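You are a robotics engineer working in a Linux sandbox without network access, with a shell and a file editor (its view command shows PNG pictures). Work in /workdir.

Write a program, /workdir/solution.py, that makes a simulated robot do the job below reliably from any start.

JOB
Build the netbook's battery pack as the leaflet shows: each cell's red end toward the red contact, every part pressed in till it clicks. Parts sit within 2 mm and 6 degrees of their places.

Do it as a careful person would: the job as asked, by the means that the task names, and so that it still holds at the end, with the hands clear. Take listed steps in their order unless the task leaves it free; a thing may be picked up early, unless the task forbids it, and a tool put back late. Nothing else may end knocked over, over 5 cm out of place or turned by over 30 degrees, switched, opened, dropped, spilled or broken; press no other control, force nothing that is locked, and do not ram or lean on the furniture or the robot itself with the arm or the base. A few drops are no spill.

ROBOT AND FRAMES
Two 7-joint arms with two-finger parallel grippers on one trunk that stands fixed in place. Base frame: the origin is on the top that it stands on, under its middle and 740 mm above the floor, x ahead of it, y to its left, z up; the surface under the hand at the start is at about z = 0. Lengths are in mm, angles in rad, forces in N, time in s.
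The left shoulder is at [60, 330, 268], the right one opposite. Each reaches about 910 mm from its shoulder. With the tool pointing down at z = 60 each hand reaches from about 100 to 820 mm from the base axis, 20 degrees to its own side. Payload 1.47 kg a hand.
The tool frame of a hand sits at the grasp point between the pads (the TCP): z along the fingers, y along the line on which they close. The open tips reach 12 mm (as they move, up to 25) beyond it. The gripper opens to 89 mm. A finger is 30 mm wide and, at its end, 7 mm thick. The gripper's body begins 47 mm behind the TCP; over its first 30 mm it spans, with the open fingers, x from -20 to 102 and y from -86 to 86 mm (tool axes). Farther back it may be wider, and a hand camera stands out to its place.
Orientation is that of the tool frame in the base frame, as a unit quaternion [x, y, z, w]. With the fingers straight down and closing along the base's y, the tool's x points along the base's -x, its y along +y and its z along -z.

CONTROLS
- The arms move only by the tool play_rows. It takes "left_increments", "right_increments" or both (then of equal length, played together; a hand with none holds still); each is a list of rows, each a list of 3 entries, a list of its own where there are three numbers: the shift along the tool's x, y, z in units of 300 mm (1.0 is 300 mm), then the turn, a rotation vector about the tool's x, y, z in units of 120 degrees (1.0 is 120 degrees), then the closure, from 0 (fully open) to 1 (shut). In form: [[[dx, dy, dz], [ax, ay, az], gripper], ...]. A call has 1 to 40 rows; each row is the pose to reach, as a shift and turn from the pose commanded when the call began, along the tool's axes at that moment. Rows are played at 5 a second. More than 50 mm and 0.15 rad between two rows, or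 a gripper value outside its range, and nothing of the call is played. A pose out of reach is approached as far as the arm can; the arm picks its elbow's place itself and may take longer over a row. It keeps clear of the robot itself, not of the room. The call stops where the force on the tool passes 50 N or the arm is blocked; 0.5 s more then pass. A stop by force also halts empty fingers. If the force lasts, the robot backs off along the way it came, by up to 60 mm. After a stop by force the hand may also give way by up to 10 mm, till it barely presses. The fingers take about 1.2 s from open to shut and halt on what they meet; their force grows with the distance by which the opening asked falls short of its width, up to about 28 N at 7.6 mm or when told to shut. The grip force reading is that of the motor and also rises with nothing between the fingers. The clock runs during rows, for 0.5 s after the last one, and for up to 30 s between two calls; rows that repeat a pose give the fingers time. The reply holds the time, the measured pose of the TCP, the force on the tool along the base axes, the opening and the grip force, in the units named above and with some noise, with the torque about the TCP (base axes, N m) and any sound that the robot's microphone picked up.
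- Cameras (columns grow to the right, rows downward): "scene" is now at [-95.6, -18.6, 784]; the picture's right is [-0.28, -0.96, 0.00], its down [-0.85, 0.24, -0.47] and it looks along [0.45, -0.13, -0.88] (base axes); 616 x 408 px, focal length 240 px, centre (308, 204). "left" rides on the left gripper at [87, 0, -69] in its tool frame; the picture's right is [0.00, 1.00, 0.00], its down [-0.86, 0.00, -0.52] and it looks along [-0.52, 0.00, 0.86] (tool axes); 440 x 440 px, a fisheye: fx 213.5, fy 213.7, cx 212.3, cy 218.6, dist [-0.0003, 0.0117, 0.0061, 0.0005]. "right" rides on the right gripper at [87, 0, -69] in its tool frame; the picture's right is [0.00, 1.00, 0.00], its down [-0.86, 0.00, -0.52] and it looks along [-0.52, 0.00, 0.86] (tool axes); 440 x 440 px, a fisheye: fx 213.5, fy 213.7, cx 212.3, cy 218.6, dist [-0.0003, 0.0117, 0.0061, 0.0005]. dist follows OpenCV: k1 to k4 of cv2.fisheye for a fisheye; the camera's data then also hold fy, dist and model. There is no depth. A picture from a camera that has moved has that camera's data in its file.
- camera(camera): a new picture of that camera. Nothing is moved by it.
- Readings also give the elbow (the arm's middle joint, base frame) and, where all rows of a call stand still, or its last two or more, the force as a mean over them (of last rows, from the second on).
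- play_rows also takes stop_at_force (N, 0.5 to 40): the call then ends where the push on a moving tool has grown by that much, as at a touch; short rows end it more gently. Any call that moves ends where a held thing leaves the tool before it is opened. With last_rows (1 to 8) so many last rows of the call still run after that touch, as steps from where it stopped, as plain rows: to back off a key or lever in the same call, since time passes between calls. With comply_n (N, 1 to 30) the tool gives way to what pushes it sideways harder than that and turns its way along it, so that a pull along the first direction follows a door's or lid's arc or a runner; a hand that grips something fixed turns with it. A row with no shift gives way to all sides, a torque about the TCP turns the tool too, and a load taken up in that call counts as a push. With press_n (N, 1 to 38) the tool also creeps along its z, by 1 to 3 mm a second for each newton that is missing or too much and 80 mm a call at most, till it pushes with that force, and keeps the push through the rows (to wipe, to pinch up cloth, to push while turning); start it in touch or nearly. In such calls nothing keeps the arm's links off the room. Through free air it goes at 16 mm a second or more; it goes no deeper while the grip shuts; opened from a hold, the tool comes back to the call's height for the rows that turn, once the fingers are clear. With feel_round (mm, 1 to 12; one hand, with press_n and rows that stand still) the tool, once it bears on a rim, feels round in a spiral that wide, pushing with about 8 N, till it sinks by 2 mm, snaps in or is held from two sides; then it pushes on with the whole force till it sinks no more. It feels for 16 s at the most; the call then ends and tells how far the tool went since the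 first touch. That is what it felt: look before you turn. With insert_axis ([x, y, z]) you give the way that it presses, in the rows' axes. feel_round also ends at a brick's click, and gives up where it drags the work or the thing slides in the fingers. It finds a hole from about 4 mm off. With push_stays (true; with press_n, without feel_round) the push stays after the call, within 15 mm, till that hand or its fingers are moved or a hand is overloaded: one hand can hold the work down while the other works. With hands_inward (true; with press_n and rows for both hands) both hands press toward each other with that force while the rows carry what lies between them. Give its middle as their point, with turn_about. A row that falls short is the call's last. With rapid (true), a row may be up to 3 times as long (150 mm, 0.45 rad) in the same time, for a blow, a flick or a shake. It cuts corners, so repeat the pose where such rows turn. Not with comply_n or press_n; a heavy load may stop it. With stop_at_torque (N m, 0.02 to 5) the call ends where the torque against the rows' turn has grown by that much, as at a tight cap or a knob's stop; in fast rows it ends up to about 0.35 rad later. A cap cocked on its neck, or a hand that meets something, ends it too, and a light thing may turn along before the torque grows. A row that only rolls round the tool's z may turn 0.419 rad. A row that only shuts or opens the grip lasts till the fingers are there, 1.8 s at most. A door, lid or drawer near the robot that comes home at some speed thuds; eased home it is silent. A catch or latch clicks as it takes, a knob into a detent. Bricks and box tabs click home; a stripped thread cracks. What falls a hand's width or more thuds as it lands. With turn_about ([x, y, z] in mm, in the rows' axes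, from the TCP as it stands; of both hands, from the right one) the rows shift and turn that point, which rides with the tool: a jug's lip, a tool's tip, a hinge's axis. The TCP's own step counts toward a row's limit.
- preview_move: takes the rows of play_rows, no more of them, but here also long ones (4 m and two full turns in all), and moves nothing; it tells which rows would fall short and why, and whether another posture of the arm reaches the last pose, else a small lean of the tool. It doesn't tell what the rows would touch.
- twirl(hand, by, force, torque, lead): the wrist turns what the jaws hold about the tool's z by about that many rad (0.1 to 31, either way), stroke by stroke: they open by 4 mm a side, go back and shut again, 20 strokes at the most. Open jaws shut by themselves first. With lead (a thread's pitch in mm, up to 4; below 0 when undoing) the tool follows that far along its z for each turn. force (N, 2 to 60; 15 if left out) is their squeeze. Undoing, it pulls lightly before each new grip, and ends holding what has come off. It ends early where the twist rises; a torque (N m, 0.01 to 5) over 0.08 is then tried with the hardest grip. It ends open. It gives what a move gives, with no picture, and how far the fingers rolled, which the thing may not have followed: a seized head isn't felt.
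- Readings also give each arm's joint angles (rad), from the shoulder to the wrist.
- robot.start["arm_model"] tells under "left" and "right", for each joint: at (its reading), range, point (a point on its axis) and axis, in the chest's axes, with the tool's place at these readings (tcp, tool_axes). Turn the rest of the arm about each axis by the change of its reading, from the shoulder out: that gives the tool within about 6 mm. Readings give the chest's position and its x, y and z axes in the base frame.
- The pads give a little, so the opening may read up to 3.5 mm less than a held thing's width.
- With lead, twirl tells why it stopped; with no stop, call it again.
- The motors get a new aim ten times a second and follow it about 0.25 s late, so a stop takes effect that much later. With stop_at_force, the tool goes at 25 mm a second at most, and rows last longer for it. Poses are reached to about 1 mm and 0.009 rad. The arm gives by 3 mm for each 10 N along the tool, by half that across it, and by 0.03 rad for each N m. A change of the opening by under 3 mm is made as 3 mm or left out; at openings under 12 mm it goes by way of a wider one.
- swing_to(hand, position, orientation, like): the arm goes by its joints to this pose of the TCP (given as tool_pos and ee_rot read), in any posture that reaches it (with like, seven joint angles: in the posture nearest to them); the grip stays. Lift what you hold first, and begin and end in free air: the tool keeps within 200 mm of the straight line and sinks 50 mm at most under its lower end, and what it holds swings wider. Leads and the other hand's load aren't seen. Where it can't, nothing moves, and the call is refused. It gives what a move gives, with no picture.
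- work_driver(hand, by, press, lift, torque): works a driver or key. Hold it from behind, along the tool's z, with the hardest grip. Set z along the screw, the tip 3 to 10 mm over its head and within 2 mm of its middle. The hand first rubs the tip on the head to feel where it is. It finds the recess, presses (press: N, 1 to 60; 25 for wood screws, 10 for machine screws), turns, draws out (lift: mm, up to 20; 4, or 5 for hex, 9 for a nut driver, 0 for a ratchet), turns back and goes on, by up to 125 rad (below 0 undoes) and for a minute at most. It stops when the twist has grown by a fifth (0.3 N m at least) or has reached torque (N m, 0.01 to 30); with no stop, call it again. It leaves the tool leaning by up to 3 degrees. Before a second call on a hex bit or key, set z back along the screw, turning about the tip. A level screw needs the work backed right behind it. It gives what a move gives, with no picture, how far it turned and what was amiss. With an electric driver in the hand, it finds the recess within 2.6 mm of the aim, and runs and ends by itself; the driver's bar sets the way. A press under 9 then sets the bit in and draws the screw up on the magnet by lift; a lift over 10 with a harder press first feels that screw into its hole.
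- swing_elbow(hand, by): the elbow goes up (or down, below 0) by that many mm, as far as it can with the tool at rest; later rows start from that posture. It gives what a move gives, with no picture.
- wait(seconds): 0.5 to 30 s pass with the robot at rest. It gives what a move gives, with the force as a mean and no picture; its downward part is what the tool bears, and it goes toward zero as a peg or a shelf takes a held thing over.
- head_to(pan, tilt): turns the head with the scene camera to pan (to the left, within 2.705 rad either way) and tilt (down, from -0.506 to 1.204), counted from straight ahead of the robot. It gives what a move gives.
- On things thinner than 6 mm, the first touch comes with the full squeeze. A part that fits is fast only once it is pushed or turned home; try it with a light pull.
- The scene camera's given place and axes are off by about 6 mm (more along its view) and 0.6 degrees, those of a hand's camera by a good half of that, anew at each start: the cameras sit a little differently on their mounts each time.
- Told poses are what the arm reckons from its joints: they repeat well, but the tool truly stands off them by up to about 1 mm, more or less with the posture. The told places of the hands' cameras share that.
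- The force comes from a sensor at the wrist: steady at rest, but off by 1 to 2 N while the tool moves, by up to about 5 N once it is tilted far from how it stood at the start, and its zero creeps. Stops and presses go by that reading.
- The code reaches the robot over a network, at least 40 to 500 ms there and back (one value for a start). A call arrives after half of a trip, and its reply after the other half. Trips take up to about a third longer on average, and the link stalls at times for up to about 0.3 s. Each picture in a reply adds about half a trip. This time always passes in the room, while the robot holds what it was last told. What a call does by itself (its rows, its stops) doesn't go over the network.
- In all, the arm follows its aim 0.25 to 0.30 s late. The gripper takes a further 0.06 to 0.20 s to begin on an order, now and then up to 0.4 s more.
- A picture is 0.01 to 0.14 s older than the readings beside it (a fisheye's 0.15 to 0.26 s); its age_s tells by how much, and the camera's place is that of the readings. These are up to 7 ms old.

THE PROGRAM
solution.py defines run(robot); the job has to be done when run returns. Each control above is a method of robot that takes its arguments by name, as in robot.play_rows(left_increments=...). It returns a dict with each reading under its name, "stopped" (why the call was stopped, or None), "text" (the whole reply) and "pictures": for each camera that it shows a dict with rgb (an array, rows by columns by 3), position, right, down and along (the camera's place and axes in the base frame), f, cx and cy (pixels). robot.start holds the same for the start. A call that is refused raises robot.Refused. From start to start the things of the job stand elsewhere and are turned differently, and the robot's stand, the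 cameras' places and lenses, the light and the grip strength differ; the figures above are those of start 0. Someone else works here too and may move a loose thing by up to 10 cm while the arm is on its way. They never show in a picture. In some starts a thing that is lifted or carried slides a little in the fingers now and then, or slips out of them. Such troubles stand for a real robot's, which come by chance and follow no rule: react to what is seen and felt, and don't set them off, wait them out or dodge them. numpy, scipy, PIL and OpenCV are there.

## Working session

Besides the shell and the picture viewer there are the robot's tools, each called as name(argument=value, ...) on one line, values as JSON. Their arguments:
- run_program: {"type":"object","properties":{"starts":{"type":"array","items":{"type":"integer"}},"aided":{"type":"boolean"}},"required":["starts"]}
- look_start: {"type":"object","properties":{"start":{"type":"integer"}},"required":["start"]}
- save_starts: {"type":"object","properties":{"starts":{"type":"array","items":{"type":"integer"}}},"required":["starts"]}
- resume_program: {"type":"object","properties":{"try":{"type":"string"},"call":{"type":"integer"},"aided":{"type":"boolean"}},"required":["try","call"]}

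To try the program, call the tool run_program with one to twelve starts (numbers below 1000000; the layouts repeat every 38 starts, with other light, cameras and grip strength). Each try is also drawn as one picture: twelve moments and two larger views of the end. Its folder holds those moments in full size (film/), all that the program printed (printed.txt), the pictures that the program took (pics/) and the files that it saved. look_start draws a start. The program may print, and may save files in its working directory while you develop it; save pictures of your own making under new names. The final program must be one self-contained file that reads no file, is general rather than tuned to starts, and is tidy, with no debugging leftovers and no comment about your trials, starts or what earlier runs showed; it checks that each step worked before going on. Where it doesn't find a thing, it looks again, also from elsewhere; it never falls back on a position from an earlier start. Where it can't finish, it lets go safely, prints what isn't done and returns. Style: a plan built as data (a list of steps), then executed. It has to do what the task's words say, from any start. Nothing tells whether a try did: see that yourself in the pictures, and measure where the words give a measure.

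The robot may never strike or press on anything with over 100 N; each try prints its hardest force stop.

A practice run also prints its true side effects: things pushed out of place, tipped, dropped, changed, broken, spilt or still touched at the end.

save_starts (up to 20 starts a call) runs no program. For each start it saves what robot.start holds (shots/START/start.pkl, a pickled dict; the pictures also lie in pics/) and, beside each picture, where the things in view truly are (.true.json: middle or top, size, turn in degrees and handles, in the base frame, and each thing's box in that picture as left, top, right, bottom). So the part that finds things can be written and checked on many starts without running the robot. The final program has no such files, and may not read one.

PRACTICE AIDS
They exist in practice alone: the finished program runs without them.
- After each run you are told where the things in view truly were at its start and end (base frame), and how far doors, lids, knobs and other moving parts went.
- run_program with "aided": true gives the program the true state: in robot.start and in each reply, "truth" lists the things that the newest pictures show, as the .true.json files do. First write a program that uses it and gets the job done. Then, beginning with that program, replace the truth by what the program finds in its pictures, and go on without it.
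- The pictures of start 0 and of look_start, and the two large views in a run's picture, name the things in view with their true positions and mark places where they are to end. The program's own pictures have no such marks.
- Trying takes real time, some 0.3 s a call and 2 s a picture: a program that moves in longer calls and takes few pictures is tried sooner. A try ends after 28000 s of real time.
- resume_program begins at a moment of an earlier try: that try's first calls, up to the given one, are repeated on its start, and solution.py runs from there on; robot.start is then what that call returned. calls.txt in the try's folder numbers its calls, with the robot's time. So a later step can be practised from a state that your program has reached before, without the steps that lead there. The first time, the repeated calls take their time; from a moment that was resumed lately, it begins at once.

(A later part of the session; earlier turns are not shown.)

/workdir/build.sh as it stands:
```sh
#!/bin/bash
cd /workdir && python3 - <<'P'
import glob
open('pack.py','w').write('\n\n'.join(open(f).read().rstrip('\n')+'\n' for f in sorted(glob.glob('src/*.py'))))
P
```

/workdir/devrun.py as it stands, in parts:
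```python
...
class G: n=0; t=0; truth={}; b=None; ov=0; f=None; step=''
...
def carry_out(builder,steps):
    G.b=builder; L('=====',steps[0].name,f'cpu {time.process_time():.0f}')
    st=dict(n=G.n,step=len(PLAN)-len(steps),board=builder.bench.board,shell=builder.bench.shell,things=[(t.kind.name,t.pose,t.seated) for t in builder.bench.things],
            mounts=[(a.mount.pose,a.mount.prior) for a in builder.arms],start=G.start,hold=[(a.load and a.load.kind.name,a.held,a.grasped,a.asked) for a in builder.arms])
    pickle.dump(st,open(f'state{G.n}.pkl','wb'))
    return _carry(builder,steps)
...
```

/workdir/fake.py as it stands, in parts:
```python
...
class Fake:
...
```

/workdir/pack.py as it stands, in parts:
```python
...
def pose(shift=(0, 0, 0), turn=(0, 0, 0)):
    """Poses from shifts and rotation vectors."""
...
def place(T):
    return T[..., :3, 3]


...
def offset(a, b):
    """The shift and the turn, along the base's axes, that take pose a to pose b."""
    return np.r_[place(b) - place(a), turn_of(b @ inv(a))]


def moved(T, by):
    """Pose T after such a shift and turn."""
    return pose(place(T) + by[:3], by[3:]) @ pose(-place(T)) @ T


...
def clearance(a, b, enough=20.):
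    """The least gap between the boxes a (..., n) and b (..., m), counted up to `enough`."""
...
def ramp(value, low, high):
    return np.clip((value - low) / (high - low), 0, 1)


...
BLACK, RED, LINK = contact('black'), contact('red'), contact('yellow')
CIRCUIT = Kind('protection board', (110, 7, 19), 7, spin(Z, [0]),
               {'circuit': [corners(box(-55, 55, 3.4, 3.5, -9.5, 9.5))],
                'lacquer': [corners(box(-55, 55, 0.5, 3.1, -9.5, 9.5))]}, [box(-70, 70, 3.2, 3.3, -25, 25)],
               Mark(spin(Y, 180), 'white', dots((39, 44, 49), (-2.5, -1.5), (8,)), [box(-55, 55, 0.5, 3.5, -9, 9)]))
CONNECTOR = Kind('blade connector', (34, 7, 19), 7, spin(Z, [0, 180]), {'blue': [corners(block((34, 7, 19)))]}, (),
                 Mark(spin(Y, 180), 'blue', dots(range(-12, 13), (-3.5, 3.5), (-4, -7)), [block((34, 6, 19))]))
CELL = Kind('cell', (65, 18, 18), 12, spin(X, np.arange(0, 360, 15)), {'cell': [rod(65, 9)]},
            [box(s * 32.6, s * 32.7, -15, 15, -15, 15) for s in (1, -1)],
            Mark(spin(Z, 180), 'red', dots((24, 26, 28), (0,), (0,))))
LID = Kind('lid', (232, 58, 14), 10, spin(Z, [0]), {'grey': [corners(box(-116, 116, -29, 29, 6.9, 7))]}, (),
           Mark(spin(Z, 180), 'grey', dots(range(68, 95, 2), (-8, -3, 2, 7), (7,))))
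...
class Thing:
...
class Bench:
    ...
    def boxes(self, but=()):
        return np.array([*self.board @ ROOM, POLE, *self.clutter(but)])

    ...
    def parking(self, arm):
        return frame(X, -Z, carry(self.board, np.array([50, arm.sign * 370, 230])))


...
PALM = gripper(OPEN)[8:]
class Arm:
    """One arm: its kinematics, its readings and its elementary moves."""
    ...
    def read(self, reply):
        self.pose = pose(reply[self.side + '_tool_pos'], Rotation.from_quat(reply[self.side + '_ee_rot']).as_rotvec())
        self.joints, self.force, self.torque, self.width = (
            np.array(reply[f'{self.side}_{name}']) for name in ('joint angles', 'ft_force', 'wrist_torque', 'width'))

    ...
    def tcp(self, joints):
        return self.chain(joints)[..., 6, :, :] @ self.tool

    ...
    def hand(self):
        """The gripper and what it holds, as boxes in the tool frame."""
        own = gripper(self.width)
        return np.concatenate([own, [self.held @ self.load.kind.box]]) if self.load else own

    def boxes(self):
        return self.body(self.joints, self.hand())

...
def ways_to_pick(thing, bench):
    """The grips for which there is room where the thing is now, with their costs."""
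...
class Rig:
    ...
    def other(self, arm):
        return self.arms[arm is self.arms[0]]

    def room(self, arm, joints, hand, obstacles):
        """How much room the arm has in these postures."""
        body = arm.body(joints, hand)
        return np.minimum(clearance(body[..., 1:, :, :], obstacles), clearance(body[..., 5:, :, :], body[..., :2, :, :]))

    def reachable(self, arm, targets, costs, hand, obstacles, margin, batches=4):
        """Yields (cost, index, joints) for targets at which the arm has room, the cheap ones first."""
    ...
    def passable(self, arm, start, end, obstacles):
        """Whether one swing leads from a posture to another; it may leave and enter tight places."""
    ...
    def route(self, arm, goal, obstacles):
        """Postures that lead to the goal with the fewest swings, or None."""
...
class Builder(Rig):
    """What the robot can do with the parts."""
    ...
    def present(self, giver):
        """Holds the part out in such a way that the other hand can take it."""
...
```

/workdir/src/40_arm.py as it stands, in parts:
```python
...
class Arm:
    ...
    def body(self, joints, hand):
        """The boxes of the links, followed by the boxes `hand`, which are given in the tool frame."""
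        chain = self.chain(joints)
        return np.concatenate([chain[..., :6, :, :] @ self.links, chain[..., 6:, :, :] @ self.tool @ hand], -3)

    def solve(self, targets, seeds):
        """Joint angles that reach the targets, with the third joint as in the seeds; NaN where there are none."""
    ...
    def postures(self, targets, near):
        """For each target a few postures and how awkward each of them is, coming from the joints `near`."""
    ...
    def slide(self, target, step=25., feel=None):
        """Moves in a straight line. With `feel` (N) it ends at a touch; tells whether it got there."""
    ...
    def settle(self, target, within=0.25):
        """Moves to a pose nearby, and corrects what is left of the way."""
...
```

View /tmp/a.png

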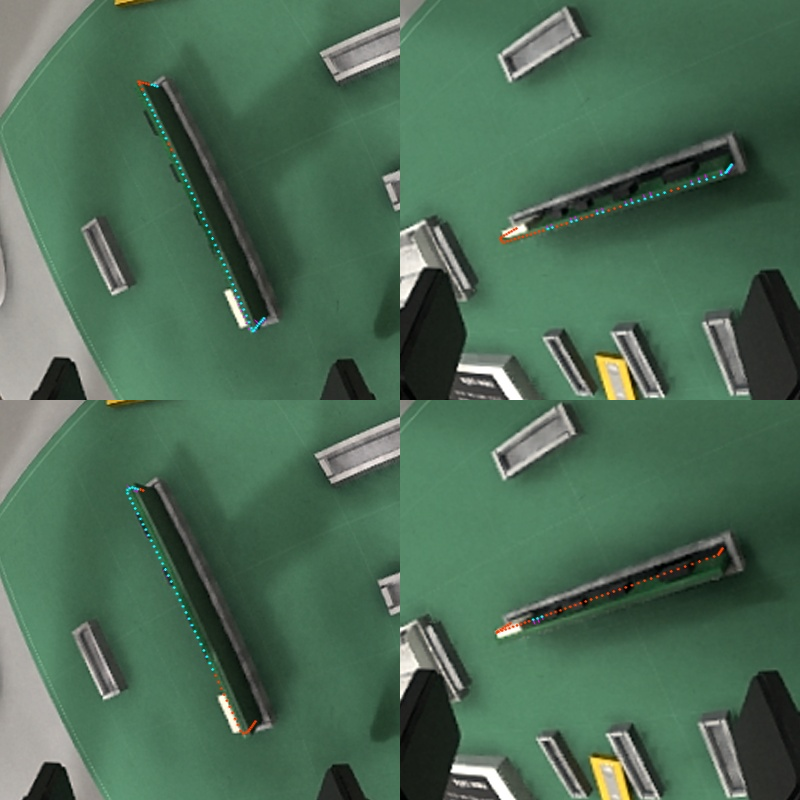

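```bash
cd /workdir && export OMP_NUM_THREADS=1 OPENBLAS_NUM_THREADS=1 && python3 - <<'EOF'
def sub(f,a,b):
    s=open(f).read(); assert a in s,(f,a); open(f,'w').write(s.replace(a,b,1))
sub('devrun.py',"start=G.start,hold=","start=G.start,arms=[(a.pose,a.joints,a.width) for a in builder.arms],hold=")
EOF
cat > off.py <<'EOF'
"offline: builder on a kinematic robot from a saved state"
import pickle,numpy as np,time
from pack import *
from fake import Fake
np.set_printoptions(suppress=True,linewidth=200,precision=2)
KINDS={k.name:k for k in (LID,CELL,CONNECTOR,LINK,RED,BLACK,CIRCUIT)}
def load(f,arms=None):
    st=pickle.load(open(f,'rb')); fk=Fake(0); fk.start=st['start']; fk.A={n:Arm(n,fk.start,None) for n in('left','right')}
    b=Builder(fk); B=b.bench; B.board,B.shell=st['board'],st['shell']; B.things=[Thing(KINDS[n],p,s) for n,p,s in st['things']]
    for a,(m,p),(l,h,g,k),(T,j,w) in zip(b.arms,st['mounts'],st['hold'],arms or st['arms']):
        a.mount.pose,a.mount.prior=m,p; a.load=l and Thing(KINDS[l],np.eye(4)); a.held,a.grasped,a.asked=h,g,k
        for x in (a,fk.A[a.side]): x.joints=np.array(j); x.pose=a.tcp(x.joints) if T is None else T; x.width=w
    return b
EOF
cat > o1.py <<'EOF'
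from off import *
b=load('runs/017_start2/state67.pkl',[(None,[-0.4, 0.2, 0.7, 2.4, -0.2, 0.7, -2.6],18.8),(None,[-0.3, -0.4, 0.0, 2.5, 0.0, 1.1, -0.3],88.7)])
a=b.arms[0]
def travel(arm,j,T):
    print(j,place(T),T[:3,2]); ob=np.concatenate([b.bench.boxes(),b.other(arm).boxes()])
    print('route',b.route(arm,j,ob))
    share=np.linspace(0,1,20); path=arm.joints+np.outer(share,j-arm.joints); print(b.room(arm,path,arm.hand(),ob)); print(place(arm.tcp(path))[:,2])
b.travel=travel
t=time.time(); b.present(a); print(time.time()-t)
EOF
python3 o1.py
```

```text
[ 0.47  0.31  0.    2.58 -0.77 -0.59 -1.32] [425.45 -11.73  95.86] [ 0.35 -0.61 -0.71]
route None
[  7.57   5.48   1.56  -3.41  -6.58  -8.42  -8.63  -8.63  -9.16  -8.55 -12.19 -17.25 -12.9   -7.11  -0.02   8.18  17.17  20.    20.    20.  ]
[53.97 51.21 49.13 47.7  46.9  46.71 47.1  48.05 49.53 51.52 54.01 56.97 60.38 64.24 68.52 73.21 78.31 83.8  89.68 95.94]
0.42304039001464844
```

```bash
cd /workdir && export OMP_NUM_THREADS=1 OPENBLAS_NUM_THREADS=1 && cat > o1.py <<'EOF'
from off import *
b=load('runs/017_start2/state67.pkl',[(None,[-0.4, 0.2, 0.7, 2.4, -0.2, 0.7, -2.6],18.8),(None,[-0.3, -0.4, 0.0, 2.5, 0.0, 1.1, -0.3],88.7)])
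a=b.arms[0]
def travel(arm,goal,T):
    ob=np.concatenate([b.bench.boxes(),b.other(arm).boxes()])
    ends = np.array([arm.joints, goal])
    stops = [s for lift in ((0, 0, 70), (-40, 0, 150), (0, 0, 280)) for s in arm.solve(pose(lift) @ arm.tcp(ends), ends)]
    stops.append(arm.solve(b.bench.parking(arm), np.array([0, 0.2, 0, 1.7, 0, 1.3, 0])))
    for s in stops:
        print(s, None if np.isnan(s).any() else (b.room(arm,s,arm.hand(),ob),b.passable(arm,arm.joints,s,ob),b.passable(arm,s,goal,ob)))
    print(arm.limits.T)
b.travel=travel
t=time.time(); b.present(a); print(time.time()-t)
EOF
python3 o1.py
```

```text
[-0.39 -0.01  0.7   2.35  0.01  0.9  -2.75] (np.float64(20.0), np.True_, np.False_)
[ 0.4   0.12  0.    2.46 -1.33 -0.45 -0.75] (np.float64(20.0), np.False_, np.True_)
[nan nan nan nan nan nan nan] None
[ 0.48 -0.1   0.    2.29 -2.12 -0.46  0.18] (np.float64(20.0), np.False_, np.True_)
[nan nan nan nan nan nan nan] None
[ 0.52 -0.02  0.    1.74 -2.61 -0.78  0.79] (np.float64(20.0), False, np.True_)
[ 0.01 -0.48  0.    2.49  0.    1.13  0.02] (np.float64(20.0), np.True_, np.False_)
[[-3.05 -2.02 -3.05 -0.05 -3.05 -1.66 -3.05]
 [ 3.05  2.06  3.05  3.16  3.05  3.11  3.05]]
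0.26216602325439453
```

```bash
cd /workdir && export OMP_NUM_THREADS=1 OPENBLAS_NUM_THREADS=1 && cat > ed.py <<'EOF'
def sub(f,a,b):
    f=[x for x in __import__('glob').glob('src/*.py')+__import__('glob').glob('*.py') if x.startswith(('src/'+f,f))][0]
    s=open(f).read(); assert s.count(a)>=1,(f,a); open(f,'w').write(s.replace(a,b,1))
EOF
python3 - <<'EOF'
from ed import sub
sub('60','''            if any(self.reachable(taker, takings[index], np.zeros(2), PALM, around, 20)):
''','''            if (any(self.reachable(taker, takings[index], np.zeros(2), PALM, around, 20))
                    and self.route(giver, joints, obstacles)):
''')
sub('40','''3 * ramp(abs(joints[..., 5]), 0.5, 0)
''','''3 * ramp(abs(joints[..., 5]), 0.5, 0) + (joints[..., 5] < 0)
''')
sub('40','''    def settle(self, target, within=0.25):
        """Moves to a pose nearby, and corrects what is left of the way."""
        for _ in range(4):
            left = offset(self.pose, target)
            if norm(left[:3]) < within and norm(left[3:]) < within / 40:
                break
            if not self.slide(target, feel=6):
                return False
        return True
''','''    def settle(self, target):
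        """Moves to a pose nearby, and corrects what is left of the way; small moves overshoot, so by halves."""
        self.slide(target, feel=6)
        for _ in range(2):
            left = offset(self.pose, target)
            if norm(left[:2]) > 0.5 or norm(left[3:]) > 0.015:
                self.slide(moved(self.pose, left / 2), feel=6)
''')
sub('60','''-(thing.kind.depth + 8) * Z), 0.5)''','''-(thing.kind.depth + 8) * Z))''')
sub('60','found[0][0] < 0.28','found[0][0] < 0.2')
EOF
./build.sh; python3 o1.py | head -3
```

```text
[-0.39 -0.01  0.7   2.35  0.01  0.9  -2.75] (np.float64(20.0), np.True_, np.True_)
[ 1.14  0.23  0.    2.13 -1.35  0.43  0.23] (np.float64(20.0), np.False_, np.True_)
[nan nan nan nan nan nan nan] None
```

run_program(starts=[1,2,3], aided=true)

```text
start 1: the program ran to its end; ended at 159 s after 72 calls; force stops 0; side effects: none; picture: runs/018_start1/film.png
truly, at the start (base frame, mm): black contact middle [482.0, 209.0, 15.0], turned 8.0 degrees; link contact middle [430.0, 202.0, 15.0], turned 74.0 degrees; link contact middle [348.0, 360.0, 15.0], turned 52.0 degrees; red contact middle [455.0, 377.0, 15.0], turned 49.0 degrees; lithium cell middle [400.0, -201.0, 21.0], turned 109.0 degrees; lithium cell middle [451.0, -364.0, 21.0], turned 119.0 degrees; lithium cell middle [466.0, -189.0, 21.0], turned 108.0 degrees; lithium cell middle [294.0, -324.0, 21.0], turned -112.0 degrees; lithium cell middle [137.0, -42.0, 9.0], turned -30.0 degrees; lithium cell middle [236.0, -309.0, 21.0], turned -78.0 degrees; protection board middle [325.0, 250.0, 25.0], turned -90.0 degrees; blade connector middle [269.0, -32.0, 15.0], turned 64.0 degrees; battery lid middle [440.0, 5.0, 19.0], turned -90.0 degrees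; battery shell middle [330.0, 5.0, 23.0], turned -90.0 degrees; green work board middle [340.0, 5.0, 10.0], turned -90.0 degrees; battery leaflet middle [614.0, 29.0, 133.0], turned -89.0 degrees
truly, at the end (base frame, mm): black contact middle [482.0, 209.0, 15.0], turned 8.0 degrees; link contact middle [430.0, 202.0, 15.0], turned 74.0 degrees; link contact middle [348.0, 360.0, 15.0], turned 52.0 degrees; red contact middle [455.0, 377.0, 15.0], turned 49.0 degrees; lithium cell middle [400.0, -201.0, 21.0], turned 109.0 degrees; lithium cell middle [451.0, -364.0, 21.0], turned 119.0 degrees; lithium cell middle [466.0, -189.0, 21.0], turned 108.0 degrees; lithium cell middle [294.0, -324.0, 21.0], turned -112.0 degrees; lithium cell middle [137.0, -42.0, 9.0], turned -30.0 degrees; lithium cell middle [236.0, -309.0, 21.0], turned -78.0 degrees; protection board middle [325.0, 250.0, 25.0], turned -90.0 degrees; blade connector middle [269.0, -32.0, 15.0], turned 64.0 degrees; battery lid middle [440.0, 5.0, 19.0], turned -90.0 degrees; battery shell middle [330.0, 5.0, 23.0], turned -90.0 degrees; battery leaflet middle [614.0, 29.0, 133.0], turned -89.0 degrees; green work board middle [340.0, 5.0, 10.0], turned -90.0 degrees
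protection board: the left hand cannot get there
protection board: the left hand cannot get there
protection board: the protection board is no longer where it was

start 2: the program ran to its end; ended at 246 s after 135 calls; force stops 0; side effects: pack plug is still touched; picture: runs/018_start2/film.png
truly, at the start (base frame, mm): black contact middle [416.0, 148.0, 15.0], turned -106.0 degrees; link contact middle [358.0, 137.0, 15.0], turned -21.0 degrees; link contact middle [417.0, 248.0, 15.0], turned -108.0 degrees; red contact middle [325.0, 293.0, 15.0], turned -157.0 degrees; lithium cell middle [424.0, -240.0, 26.0], turned -90.0 degrees; lithium cell middle [392.0, -313.0, 21.0], turned 118.0 degrees; lithium cell middle [349.0, -240.0, 26.0], turned -90.0 degrees; lithium cell middle [488.0, -394.0, 21.0], turned 151.0 degrees; lithium cell middle [175.0, -166.0, 9.0], turned -83.0 degrees; lithium cell middle [227.0, -402.0, 21.0], turned 9.0 degrees; protection board middle [440.0, 203.0, 15.0], turned 5.0 degrees; blade connector middle [264.0, -27.0, 15.0], turned -37.0 degrees; battery lid middle [440.0, -45.0, 19.0], turned -90.0 degrees; battery shell middle [330.0, -45.0, 23.0], turned -90.0 degrees; green work board middle [340.0, -45.0, 10.0], turned -90.0 degrees; battery leaflet middle [605.0, -45.0, 133.0], turned -90.0 degrees
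truly, at the end (base frame, mm): black contact middle [416.0, 148.0, 15.0], turned -106.0 degrees; link contact middle [358.0, 137.0, 15.0], turned -21.0 degrees; link contact middle [417.0, 248.0, 15.0], turned -109.0 degrees; red contact middle [325.0, 293.0, 15.0], turned -157.0 degrees; lithium cell middle [424.0, -240.0, 26.0], turned -90.0 degrees; lithium cell middle [392.0, -313.0, 21.0], turned 118.0 degrees; lithium cell middle [349.0, -240.0, 26.0], turned -90.0 degrees; lithium cell middle [488.0, -394.0, 21.0], turned 151.0 degrees; lithium cell middle [175.0, -166.0, 9.0], turned -83.0 degrees; lithium cell middle [227.0, -402.0, 21.0], turned 9.0 degrees; protection board middle [308.0, -20.0, 24.0], turned -90.0 degrees; blade connector middle [397.0, -415.0, 205.0], turned -90.0 degrees; battery lid middle [440.0, -45.0, 19.0], turned -90.0 degrees; battery shell middle [330.0, -45.0, 23.0], turned -90.0 degrees; green work board middle [340.0, -45.0, 10.0], turned -90.0 degrees; battery leaflet middle [605.0, -45.0, 133.0], turned -90.0 degrees
protection board: pressed in
blade connector: the blade connector leaves the other hand no room
blade connector: the blade connector leaves the other hand no room
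blade connector: the blade connector leaves the other hand no room

start 3: the program ran to its end; ended at 135 s after 70 calls; force stops 0; side effects: pack guard is still touched; picture: runs/018_start3/film.png
truly, at the start (base frame, mm): black contact middle [247.0, 58.0, 15.0], turned -81.0 degrees; link contact middle [239.0, 116.0, 15.0], turned -116.0 degrees; link contact middle [353.0, 301.0, 3.0], turned -103.0 degrees; red contact middle [299.0, 240.0, 15.0], turned 154.0 degrees; lithium cell middle [330.0, -267.0, 21.0], turned 81.0 degrees; lithium cell middle [471.0, -398.0, 9.0], turned 83.0 degrees; lithium cell middle [299.0, -290.0, 26.0], turned -90.0 degrees; lithium cell middle [333.0, -379.0, 21.0], turned -47.0 degrees; lithium cell middle [116.0, -153.0, 16.0], turned 1.0 degrees; lithium cell middle [183.0, -213.0, 21.0], turned 177.0 degrees; protection board middle [378.0, 206.0, 15.0], turned 14.0 degrees; blade connector middle [191.0, -5.0, 15.0], turned 43.0 degrees; battery lid middle [374.0, -76.0, 19.0], turned 88.0 degrees; battery leaflet middle [565.0, -83.0, 133.0], turned -91.0 degrees; battery shell middle [280.0, -95.0, 23.0], turned -90.0 degrees; green work board middle [290.0, -95.0, 10.0], turned -90.0 degrees
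truly, at the end (base frame, mm): black contact middle [247.0, 58.0, 15.0], turned -82.0 degrees; link contact middle [239.0, 116.0, 15.0], turned -117.0 degrees; link contact middle [353.0, 301.0, 3.0], turned -103.0 degrees; red contact middle [299.0, 240.0, 15.0], turned 155.0 degrees; lithium cell middle [330.0, -267.0, 21.0], turned 81.0 degrees; lithium cell middle [471.0, -398.0, 9.0], turned 83.0 degrees; lithium cell middle [299.0, -290.0, 26.0], turned -90.0 degrees; lithium cell middle [333.0, -379.0, 21.0], turned -47.0 degrees; lithium cell middle [116.0, -153.0, 16.0], turned 1.0 degrees; lithium cell middle [183.0, -213.0, 21.0], turned 177.0 degrees; protection board middle [300.0, 274.0, 206.0], turned 0.0 degrees; blade connector middle [191.0, -5.0, 15.0], turned 43.0 degrees; battery lid middle [374.0, -76.0, 19.0], turned 88.0 degrees; battery shell middle [280.0, -95.0, 23.0], turned -90.0 degrees; green work board middle [290.0, -95.0, 10.0], turned -90.0 degrees; battery leaflet middle [565.0, -83.0, 133.0], turned -91.0 degrees
protection board: swing_to was refused: it found no way there; nothing moved
protection board: swing_to was refused: it found no way there; nothing moved
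protection board: swing_to was refused: it found no way there; nothing moved
```

```bash
cd /workdir && tail -n +52 runs/018_start2/log.txt | head -90 | cut -c1-260; echo; tail -n 22 runs/018_start3/log.txt | head -14| cut -c1-220; echo;  tail -n +34 runs/018_start1/log.txt | head -14| cut -c1-220
```

```text
#65 136s    rows l n1 d[0.0, 0.0, 0.0] a[-0.0, 0.0, -0.0] feel None -> [479.3, 206.5, 38.4] F[0.1, 0.4, 0.2] w18.8 
#66 138s    rows l n6 d[-0.2, -0.2, -45.0] a[-0.0, 0.0, 0.0] feel None -> [478.8, 206.8, 83.0] F[0.4, 0.4, -0.1] w18.8 
#66 138s hand_over left 
#66 138s present left 
#67 140s    swing l [479.0, 206.0, 153.0] q[-0.4, -0.0, 0.7, 2.3, 0.0, 0.9, -2.8] dq0.02 w18.8 
#68 145s    swing l [335.0, -193.0, 97.0] q[1.1, 0.4, 0.0, 2.1, -1.6, 0.4, 0.5] dq0.04 w18.8 
#70 146s   gauge sup [0.65] moved [-0.5, -0.7, -0.2, -0.0, -0.1, 1.3] err[0.9, -0.6, -1.0] true yaw60.0 tilt45
#71 148s    rows r n1 d[0.0, 0.0, 0.0] a[0.0, 0.0, 0.0] feel None -> [389.3, -415.0, 229.7] F[-0.3, 0.2, 0.0] w16.7 
#72 150s    swing r [365.0, -256.0, 120.0] q[-0.0, 0.2, 0.0, 2.2, 0.4, 1.5, -1.3] dq0.01 w16.7 
#74 151s   hand_over sup [0.09] moved [0.0, -1.0, -0.0, -0.1, -0.0, 0.2] err[1.6, -0.8, -1.8] true yaw60.0 tilt45
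#74 151s close_on right w7.0 gap5.0 cost0.4 tool [0.0, 0.0, 27.6] x[1.0, 0.0, 0.0] z[0.0, 0.0, -1.0]
#75 153s    rows r n1 d[0.1, 1.0, 14.8] a[-0.2, 0.2, -0.3] feel 6 -> [357.0, -251.3, 108.9] F[-0.2, 0.1, -0.3] w16.7 
#76 154s    rows r n4 d[0.1, 0.1, 15.7] a[0.2, -0.2, 0.2] feel 4 -> [347.5, -245.4, 97.2] F[-0.3, 0.1, -0.4] w16.7 
#77 156s    rows r n1 d[-0.0, 0.0, 0.0] a[-0.0, 0.0, -0.0] feel None -> [346.9, -244.4, 97.6] F[-1.5, 2.6, 1.8] w7.2 
#78 157s    rows l n1 d[-0.0, 0.0, 0.0] a[-0.0, 0.0, -0.0] feel None -> [335.2, -192.8, 96.4] F[0.3, 0.7, -0.7] w28.9 
#79 159s    rows l n4 d[-0.0, -0.0, -40.0] a[0.0, 0.0, -0.0] feel None -> [310.2, -178.4, 124.0] F[0.3, 0.9, -0.7] w28.9 
#79 159s insert right 
#80 161s    swing l [390.0, 325.0, 230.0] q[0.0, -0.5, 0.0, 2.5, 0.0, 1.1, 0.0] dq0.01 w28.9 
#81 163s    swing r [348.0, -245.0, 167.0] q[-0.0, 0.1, 0.0, 2.2, 0.4, 1.6, -1.2] dq0.00 w6.8 
#82 168s    swing r [307.0, -19.0, 79.0] q[0.9, 0.0, 0.0, 2.5, -0.0, 0.6, 2.5] dq0.12 w6.8 
#83 171s    swing l [428.0, 20.0, 104.0] q[0.6, 0.5, 0.0, 1.7, 0.3, 1.3, -1.1] dq0.01 w28.9 
#87 173s   gauge sup [0.35, 0.5] moved [-1.2, -0.3, 0.4, 0.1, 0.5, -0.4] err[-1.1, 0.6, -0.2] true yaw-90.0 tilt1 body[-0.2, 0.1, 0.0, -0.0, -0.0, 0.0] lens[-0.4, -0.3, 0.1, 0.0, -0.0, -0.0] lens[0.1, 0.1, -0.0, -0.0, 0.0, 0.0]
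#88 175s    rows r n1 d[0.7, -0.4, 6.3] a[-0.1, 0.7, -0.5] feel 6 -> [307.7, -19.8, 72.5] F[-0.1, 0.3, -0.1] w6.8 
#89 176s    rows r n1 d[0.3, 0.1, 0.1] a[0.0, 0.0, 0.1] feel 6 -> [307.5, -20.3, 72.0] F[-0.1, 0.4, -0.1] w6.8 
#90 177s    rows r n1 d[-0.0, -0.1, 9.7] a[0.0, 0.0, 0.1] feel 6 -> [307.1, -21.5, 62.4] F[-0.4, 0.3, -0.2] w6.8 
#91 179s    rows r n1 d[-0.6, -0.2, 0.1] a[0.0, 0.0, 0.1] feel 6 -> [308.4, -20.3, 62.3] F[-0.4, 0.2, -0.1] w6.8 
#92 180s    rows r n1 d[0.0, 0.4, 0.0] a[0.0, 0.0, 0.1] feel 6 -> [306.9, -20.0, 62.3] F[-0.1, 0.3, -0.3] w6.8 
#93 182s    rows r n5 d[0.3, -0.7, 12.5] a[0.0, 0.0, 0.1] feel 5 -> [307.9, -20.1, 51.8] F[-0.8, -0.1, 0.9] w6.8 stopped in row 5 (right hand): the force on the tool changed by as much as was asked; the commanded pose now lies on the row's line, as far along a
#94 184s    rows r n1 d[0.0, 0.0, -0.0] a[0.0, 0.0, 0.0] feel None -> [307.9, -20.1, 51.8] F[-0.3, 0.3, 0.1] w14.1 
#94 184s press right 
#95 186s    rows r n4 d[0.2, 0.0, -17.9] a[0.0, 0.0, 0.0] feel None -> [307.8, -20.2, 69.2] F[-0.5, 0.6, -0.3] w14.1 
#96 187s    rows r n1 d[0.0, -0.0, 0.0] a[0.0, 0.0, 0.0] feel None -> [308.0, -20.0, 69.4] F[-0.2, 0.2, -0.3] w0.0 
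#97 188s    rows r n1 d[-0.7, 0.8, 4.7] a[0.1, -0.6, 0.0] feel 6 -> [307.0, -19.8, 64.9] F[-0.3, 0.4, 0.1] w0.0 
#98 190s    rows r n3 d[-0.4, -0.2, 8.7] a[0.0, -0.0, 0.0] feel 3 -> [307.5, -19.0, 58.4] F[-0.3, 0.4, 0.8] w0.0 stopped in row 3 (right hand): the force on the tool changed by as much as was asked; the commanded pose now lies on the row's line, as far along a
#99 190s    rows r n1 d[0.4, 0.3, 1.5] a[0.0, -0.0, 0.0] feel None -> [307.6, -19.1, 58.3] F[-1.0, 0.8, 3.9] w0.0 
#100 191s    rows r n1 d[0.3, 0.4, 1.5] a[-0.1, 0.1, 0.0] feel None -> [307.5, -19.1, 58.2] F[-0.3, -0.1, 5.8] w0.0 
#101 192s    rows r n1 d[0.3, 0.3, 1.5] a[-0.2, 0.1, 0.0] feel None -> [307.6, -18.7, 58.1] F[-0.7, -0.9, 8.3] w0.0 
#102 193s    rows r n1 d[0.7, 0.4, 1.5] a[0.2, -0.1, 0.0] feel None -> [307.8, -18.7, 57.9] F[-1.6, -1.0, 11.8] w0.0 
#103 194s    rows r n1 d[0.7, 0.6, 1.5] a[-0.1, -0.1, 0.0] feel None -> [307.4, -19.1, 57.1] F[-0.9, -0.3, 11.7] w0.0  heard: snap
#104 196s    rows r n3 d[0.0, -0.0, -35.0] a[-0.0, 0.0, -0.0] feel None -> [305.4, -22.2, 85.5] F[-0.2, 0.3, 0.0] w0.0 
#104 196s ===== blade connector cpu 47
#104 196s pick 
#105 201s    swing l [390.0, 325.0, 230.0] q[0.0, -0.5, 0.0, 2.5, 0.0, 1.1, 0.0] dq0.02 w28.9 
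#105 201s locate right 
#106 203s    swing r [257.0, -11.0, 67.0] q[1.0, -0.0, 0.0, 2.6, 0.0, 0.6, 2.1] dq0.19 w0.0 
#109 206s    swing r [211.0, 6.0, 73.0] q[1.2, 0.3, 0.0, 2.2, -0.2, 1.2, 1.3] dq0.03 w0.0 
#111 208s   find blade connector 0.60 [234.0, -83.4, 15.9] x[0.87, -0.5, 0.0] z[-0.5, -0.87, -0.0] err[-1.0, -0.4, 0.9] true yaw-30.0 tilt90 1s
#112 210s    swing r [181.0, -51.0, 73.0] q[1.3, 0.1, 0.0, 2.4, -0.2, 1.1, 1.4] dq0.05 w0.0 
#115 214s    swing r [205.0, -60.0, 77.0] q[0.8, -0.0, 0.0, 2.5, 0.4, 1.0, 2.1] dq0.12 w0.0 
#117 215s   find blade connector 0.66 [234.6, -83.3, 15.8] x[0.87, -0.5, 0.0] z[-0.5, -0.87, -0.0] err[-0.4, -0.3, 0.8] true yaw-30.0 tilt90 1s
#118 218s    rows r n1 d[0.0, 0.0, 0.0] a[0.0, 0.0, 0.0] feel None -> [205.4, -59.8, 77.0] F[-0.6, 0.3, -0.2] w44.1 
#119 221s    swing r [240.0, -74.0, 79.0] q[1.0, -0.1, 0.0, 2.6, -0.0, 0.9, -0.1] dq0.02 w44.1 
#121 222s   pick sup [0.56, 0.74, 0.49] moved [0.0, 0.4, 0.2, 0.0, 0.0, -0.0] err[-0.5, -0.5, 1.2] true yaw-30.0 tilt90 lens[0.2, 0.0, 0.0, -0.0, 0.0, 0.0] lens[0.1, -0.0, -0.1, 0.0, 0.0, 0.0]
#121 222s close_on right w34.0 gap5 cost3.8 tool [0.0, 24.7, -0.4] x[0.0, -0.26, -0.97] z[0.0, -0.97, 0.26]
#122 224s    rows r n1 d[-0.2, -0.2, 24.5] a[0.1, 0.2, -0.0] feel 6 -> [236.2, -79.5, 55.4] F[-0.3, 0.3, 0.0] w44.1 
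#123 226s    rows r n4 d[-0.1, 0.5, 15.1] a[-0.0, -0.2, -0.1] feel 4 -> [234.2, -83.4, 40.6] F[-0.2, 0.4, 0.3] w44.1 
#124 227s    rows r n1 d[0.0, 0.0, -0.0] a[0.0, 0.0, 0.0] feel None -> [234.5, -83.0, 40.8] F[-0.2, 0.1, 0.3] w34.0 
#125 229s    rows r n6 d[-11.6, 0.2, -43.5] a[-0.0, 0.0, -0.0] feel None -> [235.2, -82.8, 86.7] F[-0.3, 0.2, -0.2] w34.0 
#125 229s hand_over right 
#125 229s present right 
#126 232s    swing r [400.0, -250.0, 99.0] q[-0.3, 0.1, 0.0, 2.6, 1.0, 1.1, 0.6] dq0.10 w34.0 
#128 233s   gauge sup [0.51] moved [0.1, -1.3, -0.1, -0.2, -0.3, 0.2] err[-0.3, -0.0, 1.2] true yaw-180.0 tilt54
#129 235s    rows l n1 d[0.0, 0.0, 0.0] a[0.0, 0.0, 0.0] feel None -> [390.2, 325.2, 230.1] F[0.3, 0.3, -0.2] w16.7 
#130 238s    swing l [400.0, -189.0, 115.0] q[0.9, 0.4, 0.0, 2.0, 1.7, 0.5, -0.6] dq0.01 w16.7 
#132 239s   hand_over sup [0.1] moved [-0.0, -0.2, -0.0, 0.1, 0.0, 0.0] err[-0.2, 0.1, 1.0] true yaw-180.0 tilt54
#133 240s    rows l n3 d[0.0, 0.0, -30.0] a[-0.0, -0.0, 0.0] feel None -> [400.4, -164.7, 132.8] F[-0.6, 0.8, -0.9] w16.7 
#134 243s    swing l [390.0, 325.0, 230.0] q[0.0, -0.5, 0.0, 2.5, 0.0, 1.1, 0.0] dq0.01 w16.7 
#134 243s present right 
#134 243s SETBACK present the blade connector leaves the other hand no room
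#134 243s SETBACK hand_over the blade connector leaves the other hand no room
#134 243s ===== blade connector cpu 55
#134 243s hand_over right 
#134 243s present right 
#134 243s SETBACK present the blade connector leaves the other hand no room
#134 243s SETBACK hand_over the blade connector leaves the other hand no room
#134 243s ===== blade connector cpu 55
#134 243s hand_over right 
#134 243s present right 
#134 243s SETBACK present the blade connector leaves the other hand no room
#134 243s SETBACK hand_over the blade connector leaves the other hand no room
#135 246s    swing r [390.0, -415.0, 230.0] q[-0.3, -0.4, 0.0, 2.5, 0.0, 1.1, -0.3] dq0.02 w34.0 
#135 246s end cpu 55

#64 128s    rows l n1 d[-0.0, 0.0, 0.0] a[0.0, -0.0, 0.0] feel None -> [416.1, 215.3, 39.6] F[0.6, -0.8, 0.3] w19.1 
#65 130s    rows l n6 d[-0.2, -0.7, -45.0] a[-0.0, -0.0, -0.0] feel None -> [416.3, 215.7, 85.2] F[0.1, 0.0, 0.2] w19.1 
#65 130s hand_over left 
#65 130s present left 
#66 132s    swing l [377.0, 216.0, 235.0] q[0.5, -0.5, -0.1, 2.5, -0.1, 1.2, 0.6] dq0.02 w19.1 
#66 132s REFUSED swing_to it found no way there; nothing moved
#66 132s SETBACK present swing_to was refused: it found no way there; nothing moved
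#66 132s SETBACK hand_over swing_to was refused: it found no way there; nothing moved
#66 132s ===== protection board cpu 46
#66 132s hand_over left 
#66 132s present left 
#66 132s REFUSED swing_to it found no way there; nothing moved
#66 132s SETBACK present swing_to was refused: it found no way there; nothing moved
#66 132s SETBACK hand_over swing_to was refused: it found no way there; nothing moved

#48 89s   find red contact 0.74 [455.5, 377.7, 14.7] x[0.76, 0.65, -0.0] z[0.65, -0.76, 0.0] err[0.5, 0.7, -0.3] true yaw49.0 tilt90 4s
#48 89s   find black contact 0.48 [482.5, 209.0, 14.7] x[-0.21, 0.98, -0.0] z[0.98, 0.21, -0.0] err[0.5, -0.0, -0.3] true yaw8.0 tilt90 5s
#48 89s   find protection board 0.26 [323.4, 250.2, 24.4] x[0.01, 1.0, -0.01] z[0.05, -0.01, -1.0] err[-1.6, 0.2, -0.6] true yaw-90.0 tilt0 8s
#48 89s pick 
#49 120s    swing r [390.0, -365.0, 230.0] q[-0.1, -0.5, 0.0, 2.5, -0.0, 1.1, 0.7] dq0.01 w88.9 
#49 120s locate left 
#50 123s    swing l [353.0, 196.0, 77.0] q[0.3, 0.1, 0.0, 2.3, 0.2, 1.1, 1.8] dq0.10 w88.9 
#53 128s    swing l [244.0, 166.0, 81.0] q[1.0, -0.2, 0.0, 2.7, -0.3, 1.1, 1.7] dq0.03 w88.9 
#55 130s   find protection board 0.26 [324.1, 250.3, 24.5] x[-0.01, -1.0, -0.0] z[-0.06, 0.0, 1.0] err[-0.9, 0.3, -0.5] true yaw-90.0 tilt0 1s
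#56 133s    rows l n1 d[-0.0, 0.0, -0.0] a[0.0, -0.0, 0.0] feel None -> [244.1, 166.1, 81.6] F[-1.0, 0.0, 1.1] w16.9 
#56 133s SETBACK pick the left hand cannot get there
#56 133s ===== protection board cpu 45
#56 133s pick 
#56 133s locate left 
```

```bash
cd /workdir && cat > mos.py <<'EOF'
import cv2,glob,sys,numpy as np
fs=[f for p in sys.argv[2:] for f in sorted(glob.glob(p))]; tiles=[]
for f in fs:
    im=cv2.imread(f)
    for i in range(0,im.shape[1],im.shape[0]):
        t=cv2.resize(im[:,i:i+im.shape[0]],(400,400)); cv2.putText(t,'/'.join(f.split('/')[-2:])[:-4].replace('start',''),(3,14),0,.45,(255,255,255),1); tiles.append(t)
n=int(sys.argv[1]); tiles+=[np.zeros_like(tiles[0])]*(-len(tiles)%n)
cv2.imwrite('/tmp/a.png',np.vstack([np.hstack(tiles[i:i+n]) for i in range(0,len(tiles),n)]))
EOF
python3 mos.py 3 'runs/018_start2/ov*gauge.jpg' 'runs/018_start2/ov*over.jpg'
```

```text
(no output)
```

View /tmp/a.png

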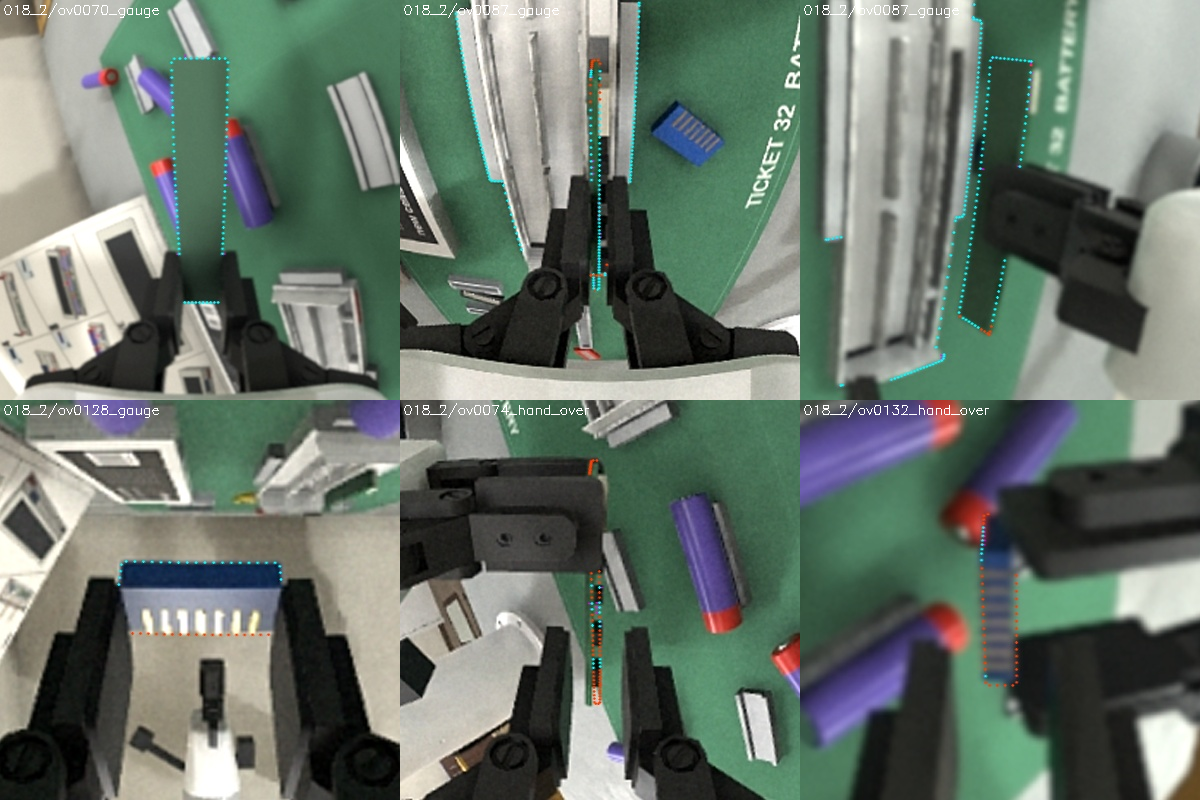

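```bash
cd /workdir && python3 mos.py 4 'runs/018_start2/ov0056_find.jpg' 'runs/018_start3/ov00*find.jpg' 'runs/017_start2/ov0056_find.jpg' 'runs/018_start2/ov0117_find.jpg'; grep -n "find protection" runs/018_start3/log.txt | cut -c1-200; grep -A3 "present left" runs/018_start3/log.txt | head -4
```

```text
36:#48 78s   find protection board 0.61 [377.9, 206.1, 15.8] x[-0.97, -0.24, 0.01] z[-0.24, 0.97, -0.0] err[-0.1, 0.1, 0.8] true yaw14.0 tilt90 7s
42:#55 115s   find protection board 0.67 [378.3, 206.7, 15.7] x[0.97, 0.24, -0.0] z[0.24, -0.97, -0.01] err[0.3, 0.7, 0.7] true yaw14.0 tilt90 1s
#65 130s present left 
#66 132s    swing l [377.0, 216.0, 235.0] q[0.5, -0.5, -0.1, 2.5, -0.1, 1.2, 0.6] dq0.02 w19.1 
#66 132s REFUSED swing_to it found no way there; nothing moved
#66 132s SETBACK present swing_to was refused: it found no way there; nothing moved
```

View /tmp/a.png

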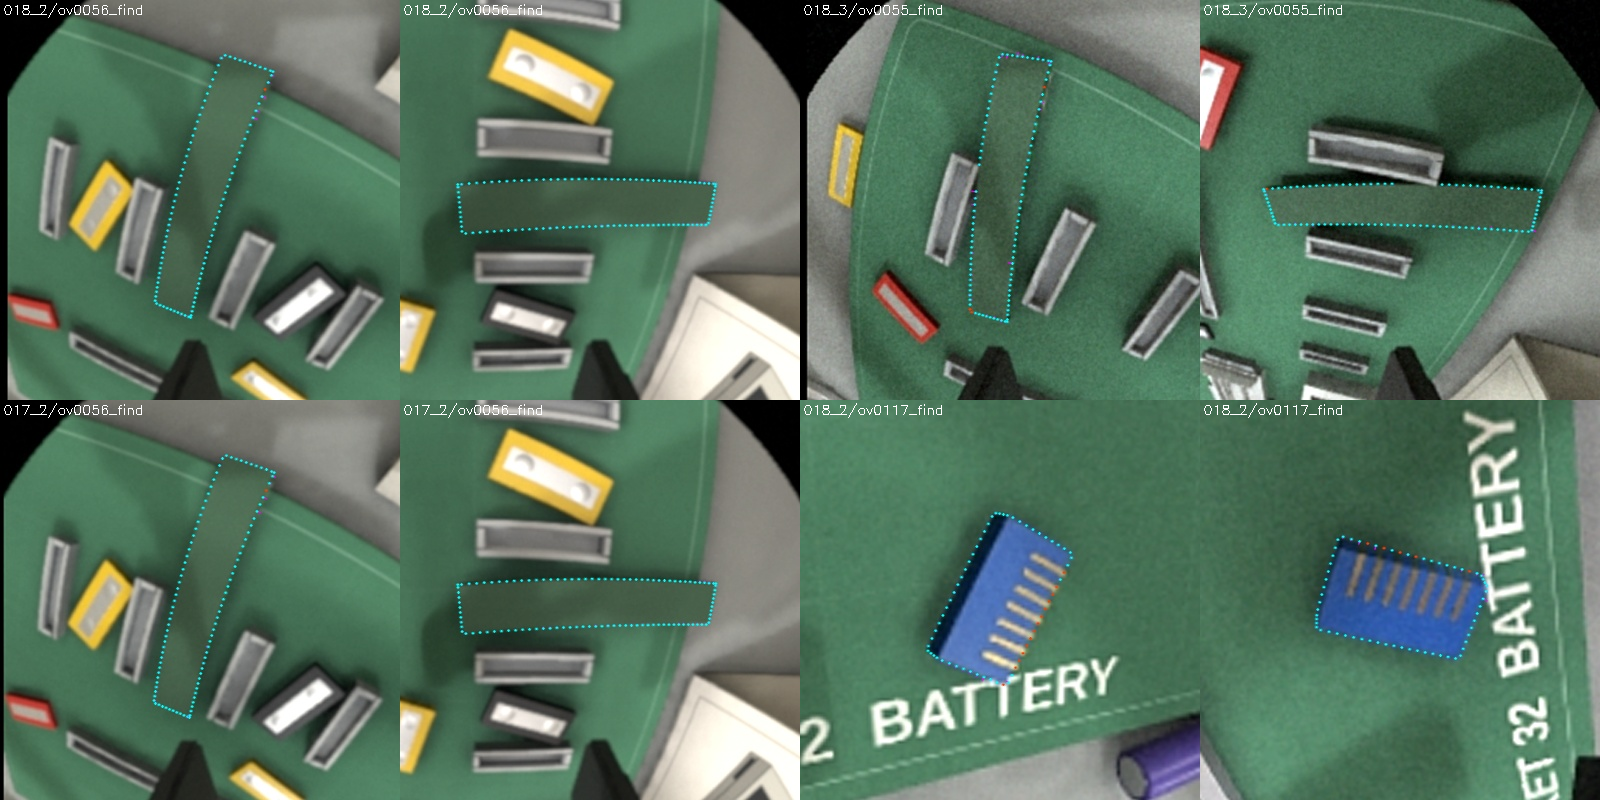

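```bash
cd /workdir && export OMP_NUM_THREADS=1 OPENBLAS_NUM_THREADS=1 && ls runs/018_start3/*.pkl runs/018_start1/*.pkl; cat > o1.py <<'EOF'
from off import *
b=load('runs/018_start3/state66.pkl')
a=b.arms[0]
def travel(arm,j,T):
    print(arm.joints,j,place(T),T[:3,2]); ob=np.concatenate([b.bench.boxes(),b.other(arm).boxes()])
    print('route',b.route(arm,j,ob))
    share=np.linspace(0,1,12); path=arm.joints+np.outer(share,j-arm.joints); print(b.room(arm,path,arm.hand(),ob)); print(place(arm.tcp(path)).T); print(clearance(arm.body(path,arm.hand())[:,1:],POLE[None],200))
b.travel=travel
t=time.time(); b.present(a); print(time.time()-t)
b=load('runs/018_start1/state56.pkl'); a=b.arms[0]
t=[t for t in b.bench.things if t.kind is CIRCUIT][0]
ways=ways_to_pick(t,b.bench); print(len(ways),t.pose)
T=t.pose@[w.tool for w in ways]; ob=np.concatenate([b.bench.boxes(),b.other(a).boxes()])
print(clearance(T[:,None]@PALM,ob)[:10]); j,c=a.postures(T,a.joints); print(c.min(1)[:10]); print(j[0],j[-1])
for _,i,j in itertools.islice(b.reachable(a,T,np.array([w.cost for w in ways]),PALM,ob,4),5):
    k=a.solve(T[i]@pose(-40*Z),j); print(i,j,k,b.room(a,k,a.hand(),ob))
EOF
python3 o1.py
```

```text
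runs/018_start1/state0.pkl
runs/018_start1/state56.pkl
runs/018_start1/state64.pkl
runs/018_start3/state0.pkl
runs/018_start3/state66.pkl
[ 0.44 -0.45 -0.07  2.45 -0.04  1.15  0.63] [ 0.74  0.28  0.    2.64 -0.41 -0.58  1.69] [375.   -61.43  96.88] [ 0.35 -0.61 -0.71]
route [array([ 0.65,  0.05,  0.  ,  2.59, -0.88, -0.37,  2.13]), array([ 0.74,  0.28,  0.  ,  2.64, -0.41, -0.58,  1.69])]
[20.   20.   20.   16.51  7.81  3.27  2.71  5.91 12.6  20.   20.   20.  ]
[[376.61 402.18 423.6  440.34 451.92 457.93 458.1  452.32 440.69 423.52 401.4  375.1 ]
 [215.02 196.99 176.12 152.55 126.61  98.82  69.88  40.6   11.91 -15.25 -39.96 -61.36]
 [234.92 217.49 200.85 184.98 169.87 155.57 142.19 129.89 118.91 109.54 102.09  96.87]]
[143.66 144.17 144.98 146.12 147.58 149.39 151.55 152.17 144.95 137.44 129.71 121.83]
0.25604963302612305
150 [[ -0.01   1.    -0.06 324.1 ]
 [ -1.    -0.01   0.   250.3 ]
 [ -0.     0.06   1.    24.47]
 [  0.     0.     0.     1.  ]]
[20. 20. 20. 20. 20. 20. 20. 20. 20. 20.]
[inf inf inf inf inf inf inf inf inf inf]
[[nan nan nan nan nan nan nan]
 [nan nan nan nan nan nan nan]
 [nan nan nan nan nan nan nan]
 [nan nan nan nan nan nan nan]
 [nan nan nan nan nan nan nan]
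 [nan nan nan nan nan nan nan]
 [nan nan nan nan nan nan nan]
 [nan nan nan nan nan nan nan]
 [nan nan nan nan nan nan nan]] [[nan nan nan nan nan nan nan]
 [nan nan nan nan nan nan nan]
 [nan nan nan nan nan nan nan]
 [nan nan nan nan nan nan nan]
 [nan nan nan nan nan nan nan]
 [nan nan nan nan nan nan nan]
 [nan nan nan nan nan nan nan]
 [nan nan nan nan nan nan nan]
 [nan nan nan nan nan nan nan]]
```

```bash
cd /workdir && export OMP_NUM_THREADS=1 OPENBLAS_NUM_THREADS=1 && cat > o1.py <<'EOF'
from off import *
b=load('runs/018_start1/state56.pkl'); a=b.arms[0]
t=[t for t in b.bench.things if t.kind is CIRCUIT][0]
ways=ways_to_pick(t,b.bench); T=t.pose@[w.tool for w in ways]
print(T[0],T[1],T[3],np.linalg.det(T[:6]), a.shoulder)
lim=a.limits.copy(); a.limits=a.limits*0+[-9,9]
j,c=a.postures(T[[0,3]],a.joints); print(j); print(lim.T)
EOF
python3 o1.py; python3 -c "
import pickle; s=pickle.load(open('shots/1/start.pkl','rb')); print(s['arm_model']['left'])"
```

```text
[[  0.01   1.     0.06 322.29]
 [  1.    -0.01  -0.   226.31]
 [  0.     0.06  -1.    52.05]
 [  0.     0.     0.     1.  ]] [[  0.01   1.     0.06 322.29]
 [  1.    -0.01  -0.   226.31]
 [  0.     0.06  -1.    52.05]
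 [  0.     0.     0.     1.  ]] [[ -0.01  -1.     0.06 322.29]
 [ -1.     0.01  -0.   226.31]
 [ -0.    -0.06  -1.    52.05]
 [  0.     0.     0.     1.  ]] [1. 1. 1. 1. 1. 1.] [ 59.97 330.09 268.  ]
[[[ 0.38 -0.28  0.    2.95 -0.05  0.42  1.99]
  [ 0.38 -0.28  0.    2.95 -0.05  0.42  1.99]
  [ 0.38 -0.28  0.    2.95 -0.05  0.42  1.99]
  [-0.19 -0.34  0.7   2.94  0.45  0.46  1.65]
  [-0.19 -0.34  0.7   2.94  0.45  0.46  1.65]
  [-0.19 -0.34  0.7   2.94  0.45  0.46  1.65]
  [ 0.96 -0.34 -0.7   2.93 -0.53  0.48  2.31]
  [ 0.96 -0.34 -0.7   2.93 -0.53  0.48  2.31]
  [ 0.96 -0.34 -0.7   2.93 -0.53  0.48  2.31]]

 [[ 0.38 -0.28  0.    2.95 -0.05  0.42 -1.15]
  [ 0.38 -0.28  0.    2.95 -0.05  0.42 -1.15]
  [ 0.38 -0.28  0.    2.95 -0.05  0.42 -1.15]
  [-0.19 -0.34  0.7   2.94  0.45  0.46 -1.49]
  [-0.19 -0.34  0.7   2.94  0.45  0.46 -1.49]
  [-0.19 -0.34  0.7   2.94  0.45  0.46 -1.49]
  [ 0.96 -0.34 -0.7   2.93 -0.53  0.48 -0.83]
  [ 0.96 -0.34 -0.7   2.93 -0.53  0.48 -0.83]
  [ 0.96 -0.34 -0.7   2.93 -0.53  0.48 -0.83]]]
[[-3.05 -2.02 -3.05 -0.05 -3.05 -1.66 -3.05]
 [ 3.05  2.06  3.05  3.16  3.05  3.11  3.05]]
{'at': [1.0739, -0.50754, -0.42778, 2.21604, -0.20577, 1.39749, -2.41082], 'range': [[-3.05433, 3.05433], [-2.02458, 2.05949], [-3.05433, 3.05433], [-0.05236, 3.15905], [-3.05433, 3.05433], [-1.65806, 3.10669], [-3.05433, 3.05433]], 'point': [[60.0, 330.0, 0.0], [60.0, 330.0, 0.0], [-7.9, 455.2, 256.1], [31.2, 428.9, 279.3], [302.7, 206.8, 295.0], [302.7, 206.8, 295.0], [359.3, 156.0, 198.1]], 'axis': [[0.0, 0.0, -1.0], [0.8791, 0.4767, 0.0], [0.2317, -0.4273, -0.8739], [0.6271, 0.7524, -0.2016], [-0.7335, 0.6575, 0.1722], [0.6675, 0.7446, -0.0003], [0.0, 0.0003, 1.0]], 'slides': [False, False, False, False, False, False, False], 'tcp': [359.3, 156.0, 48.3], 'tool_axes':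 [[-1.0, 0.0001, 0.0], [0.0001, 1.0, -0.0003], [0.0, -0.0003, -1.0]]}
```

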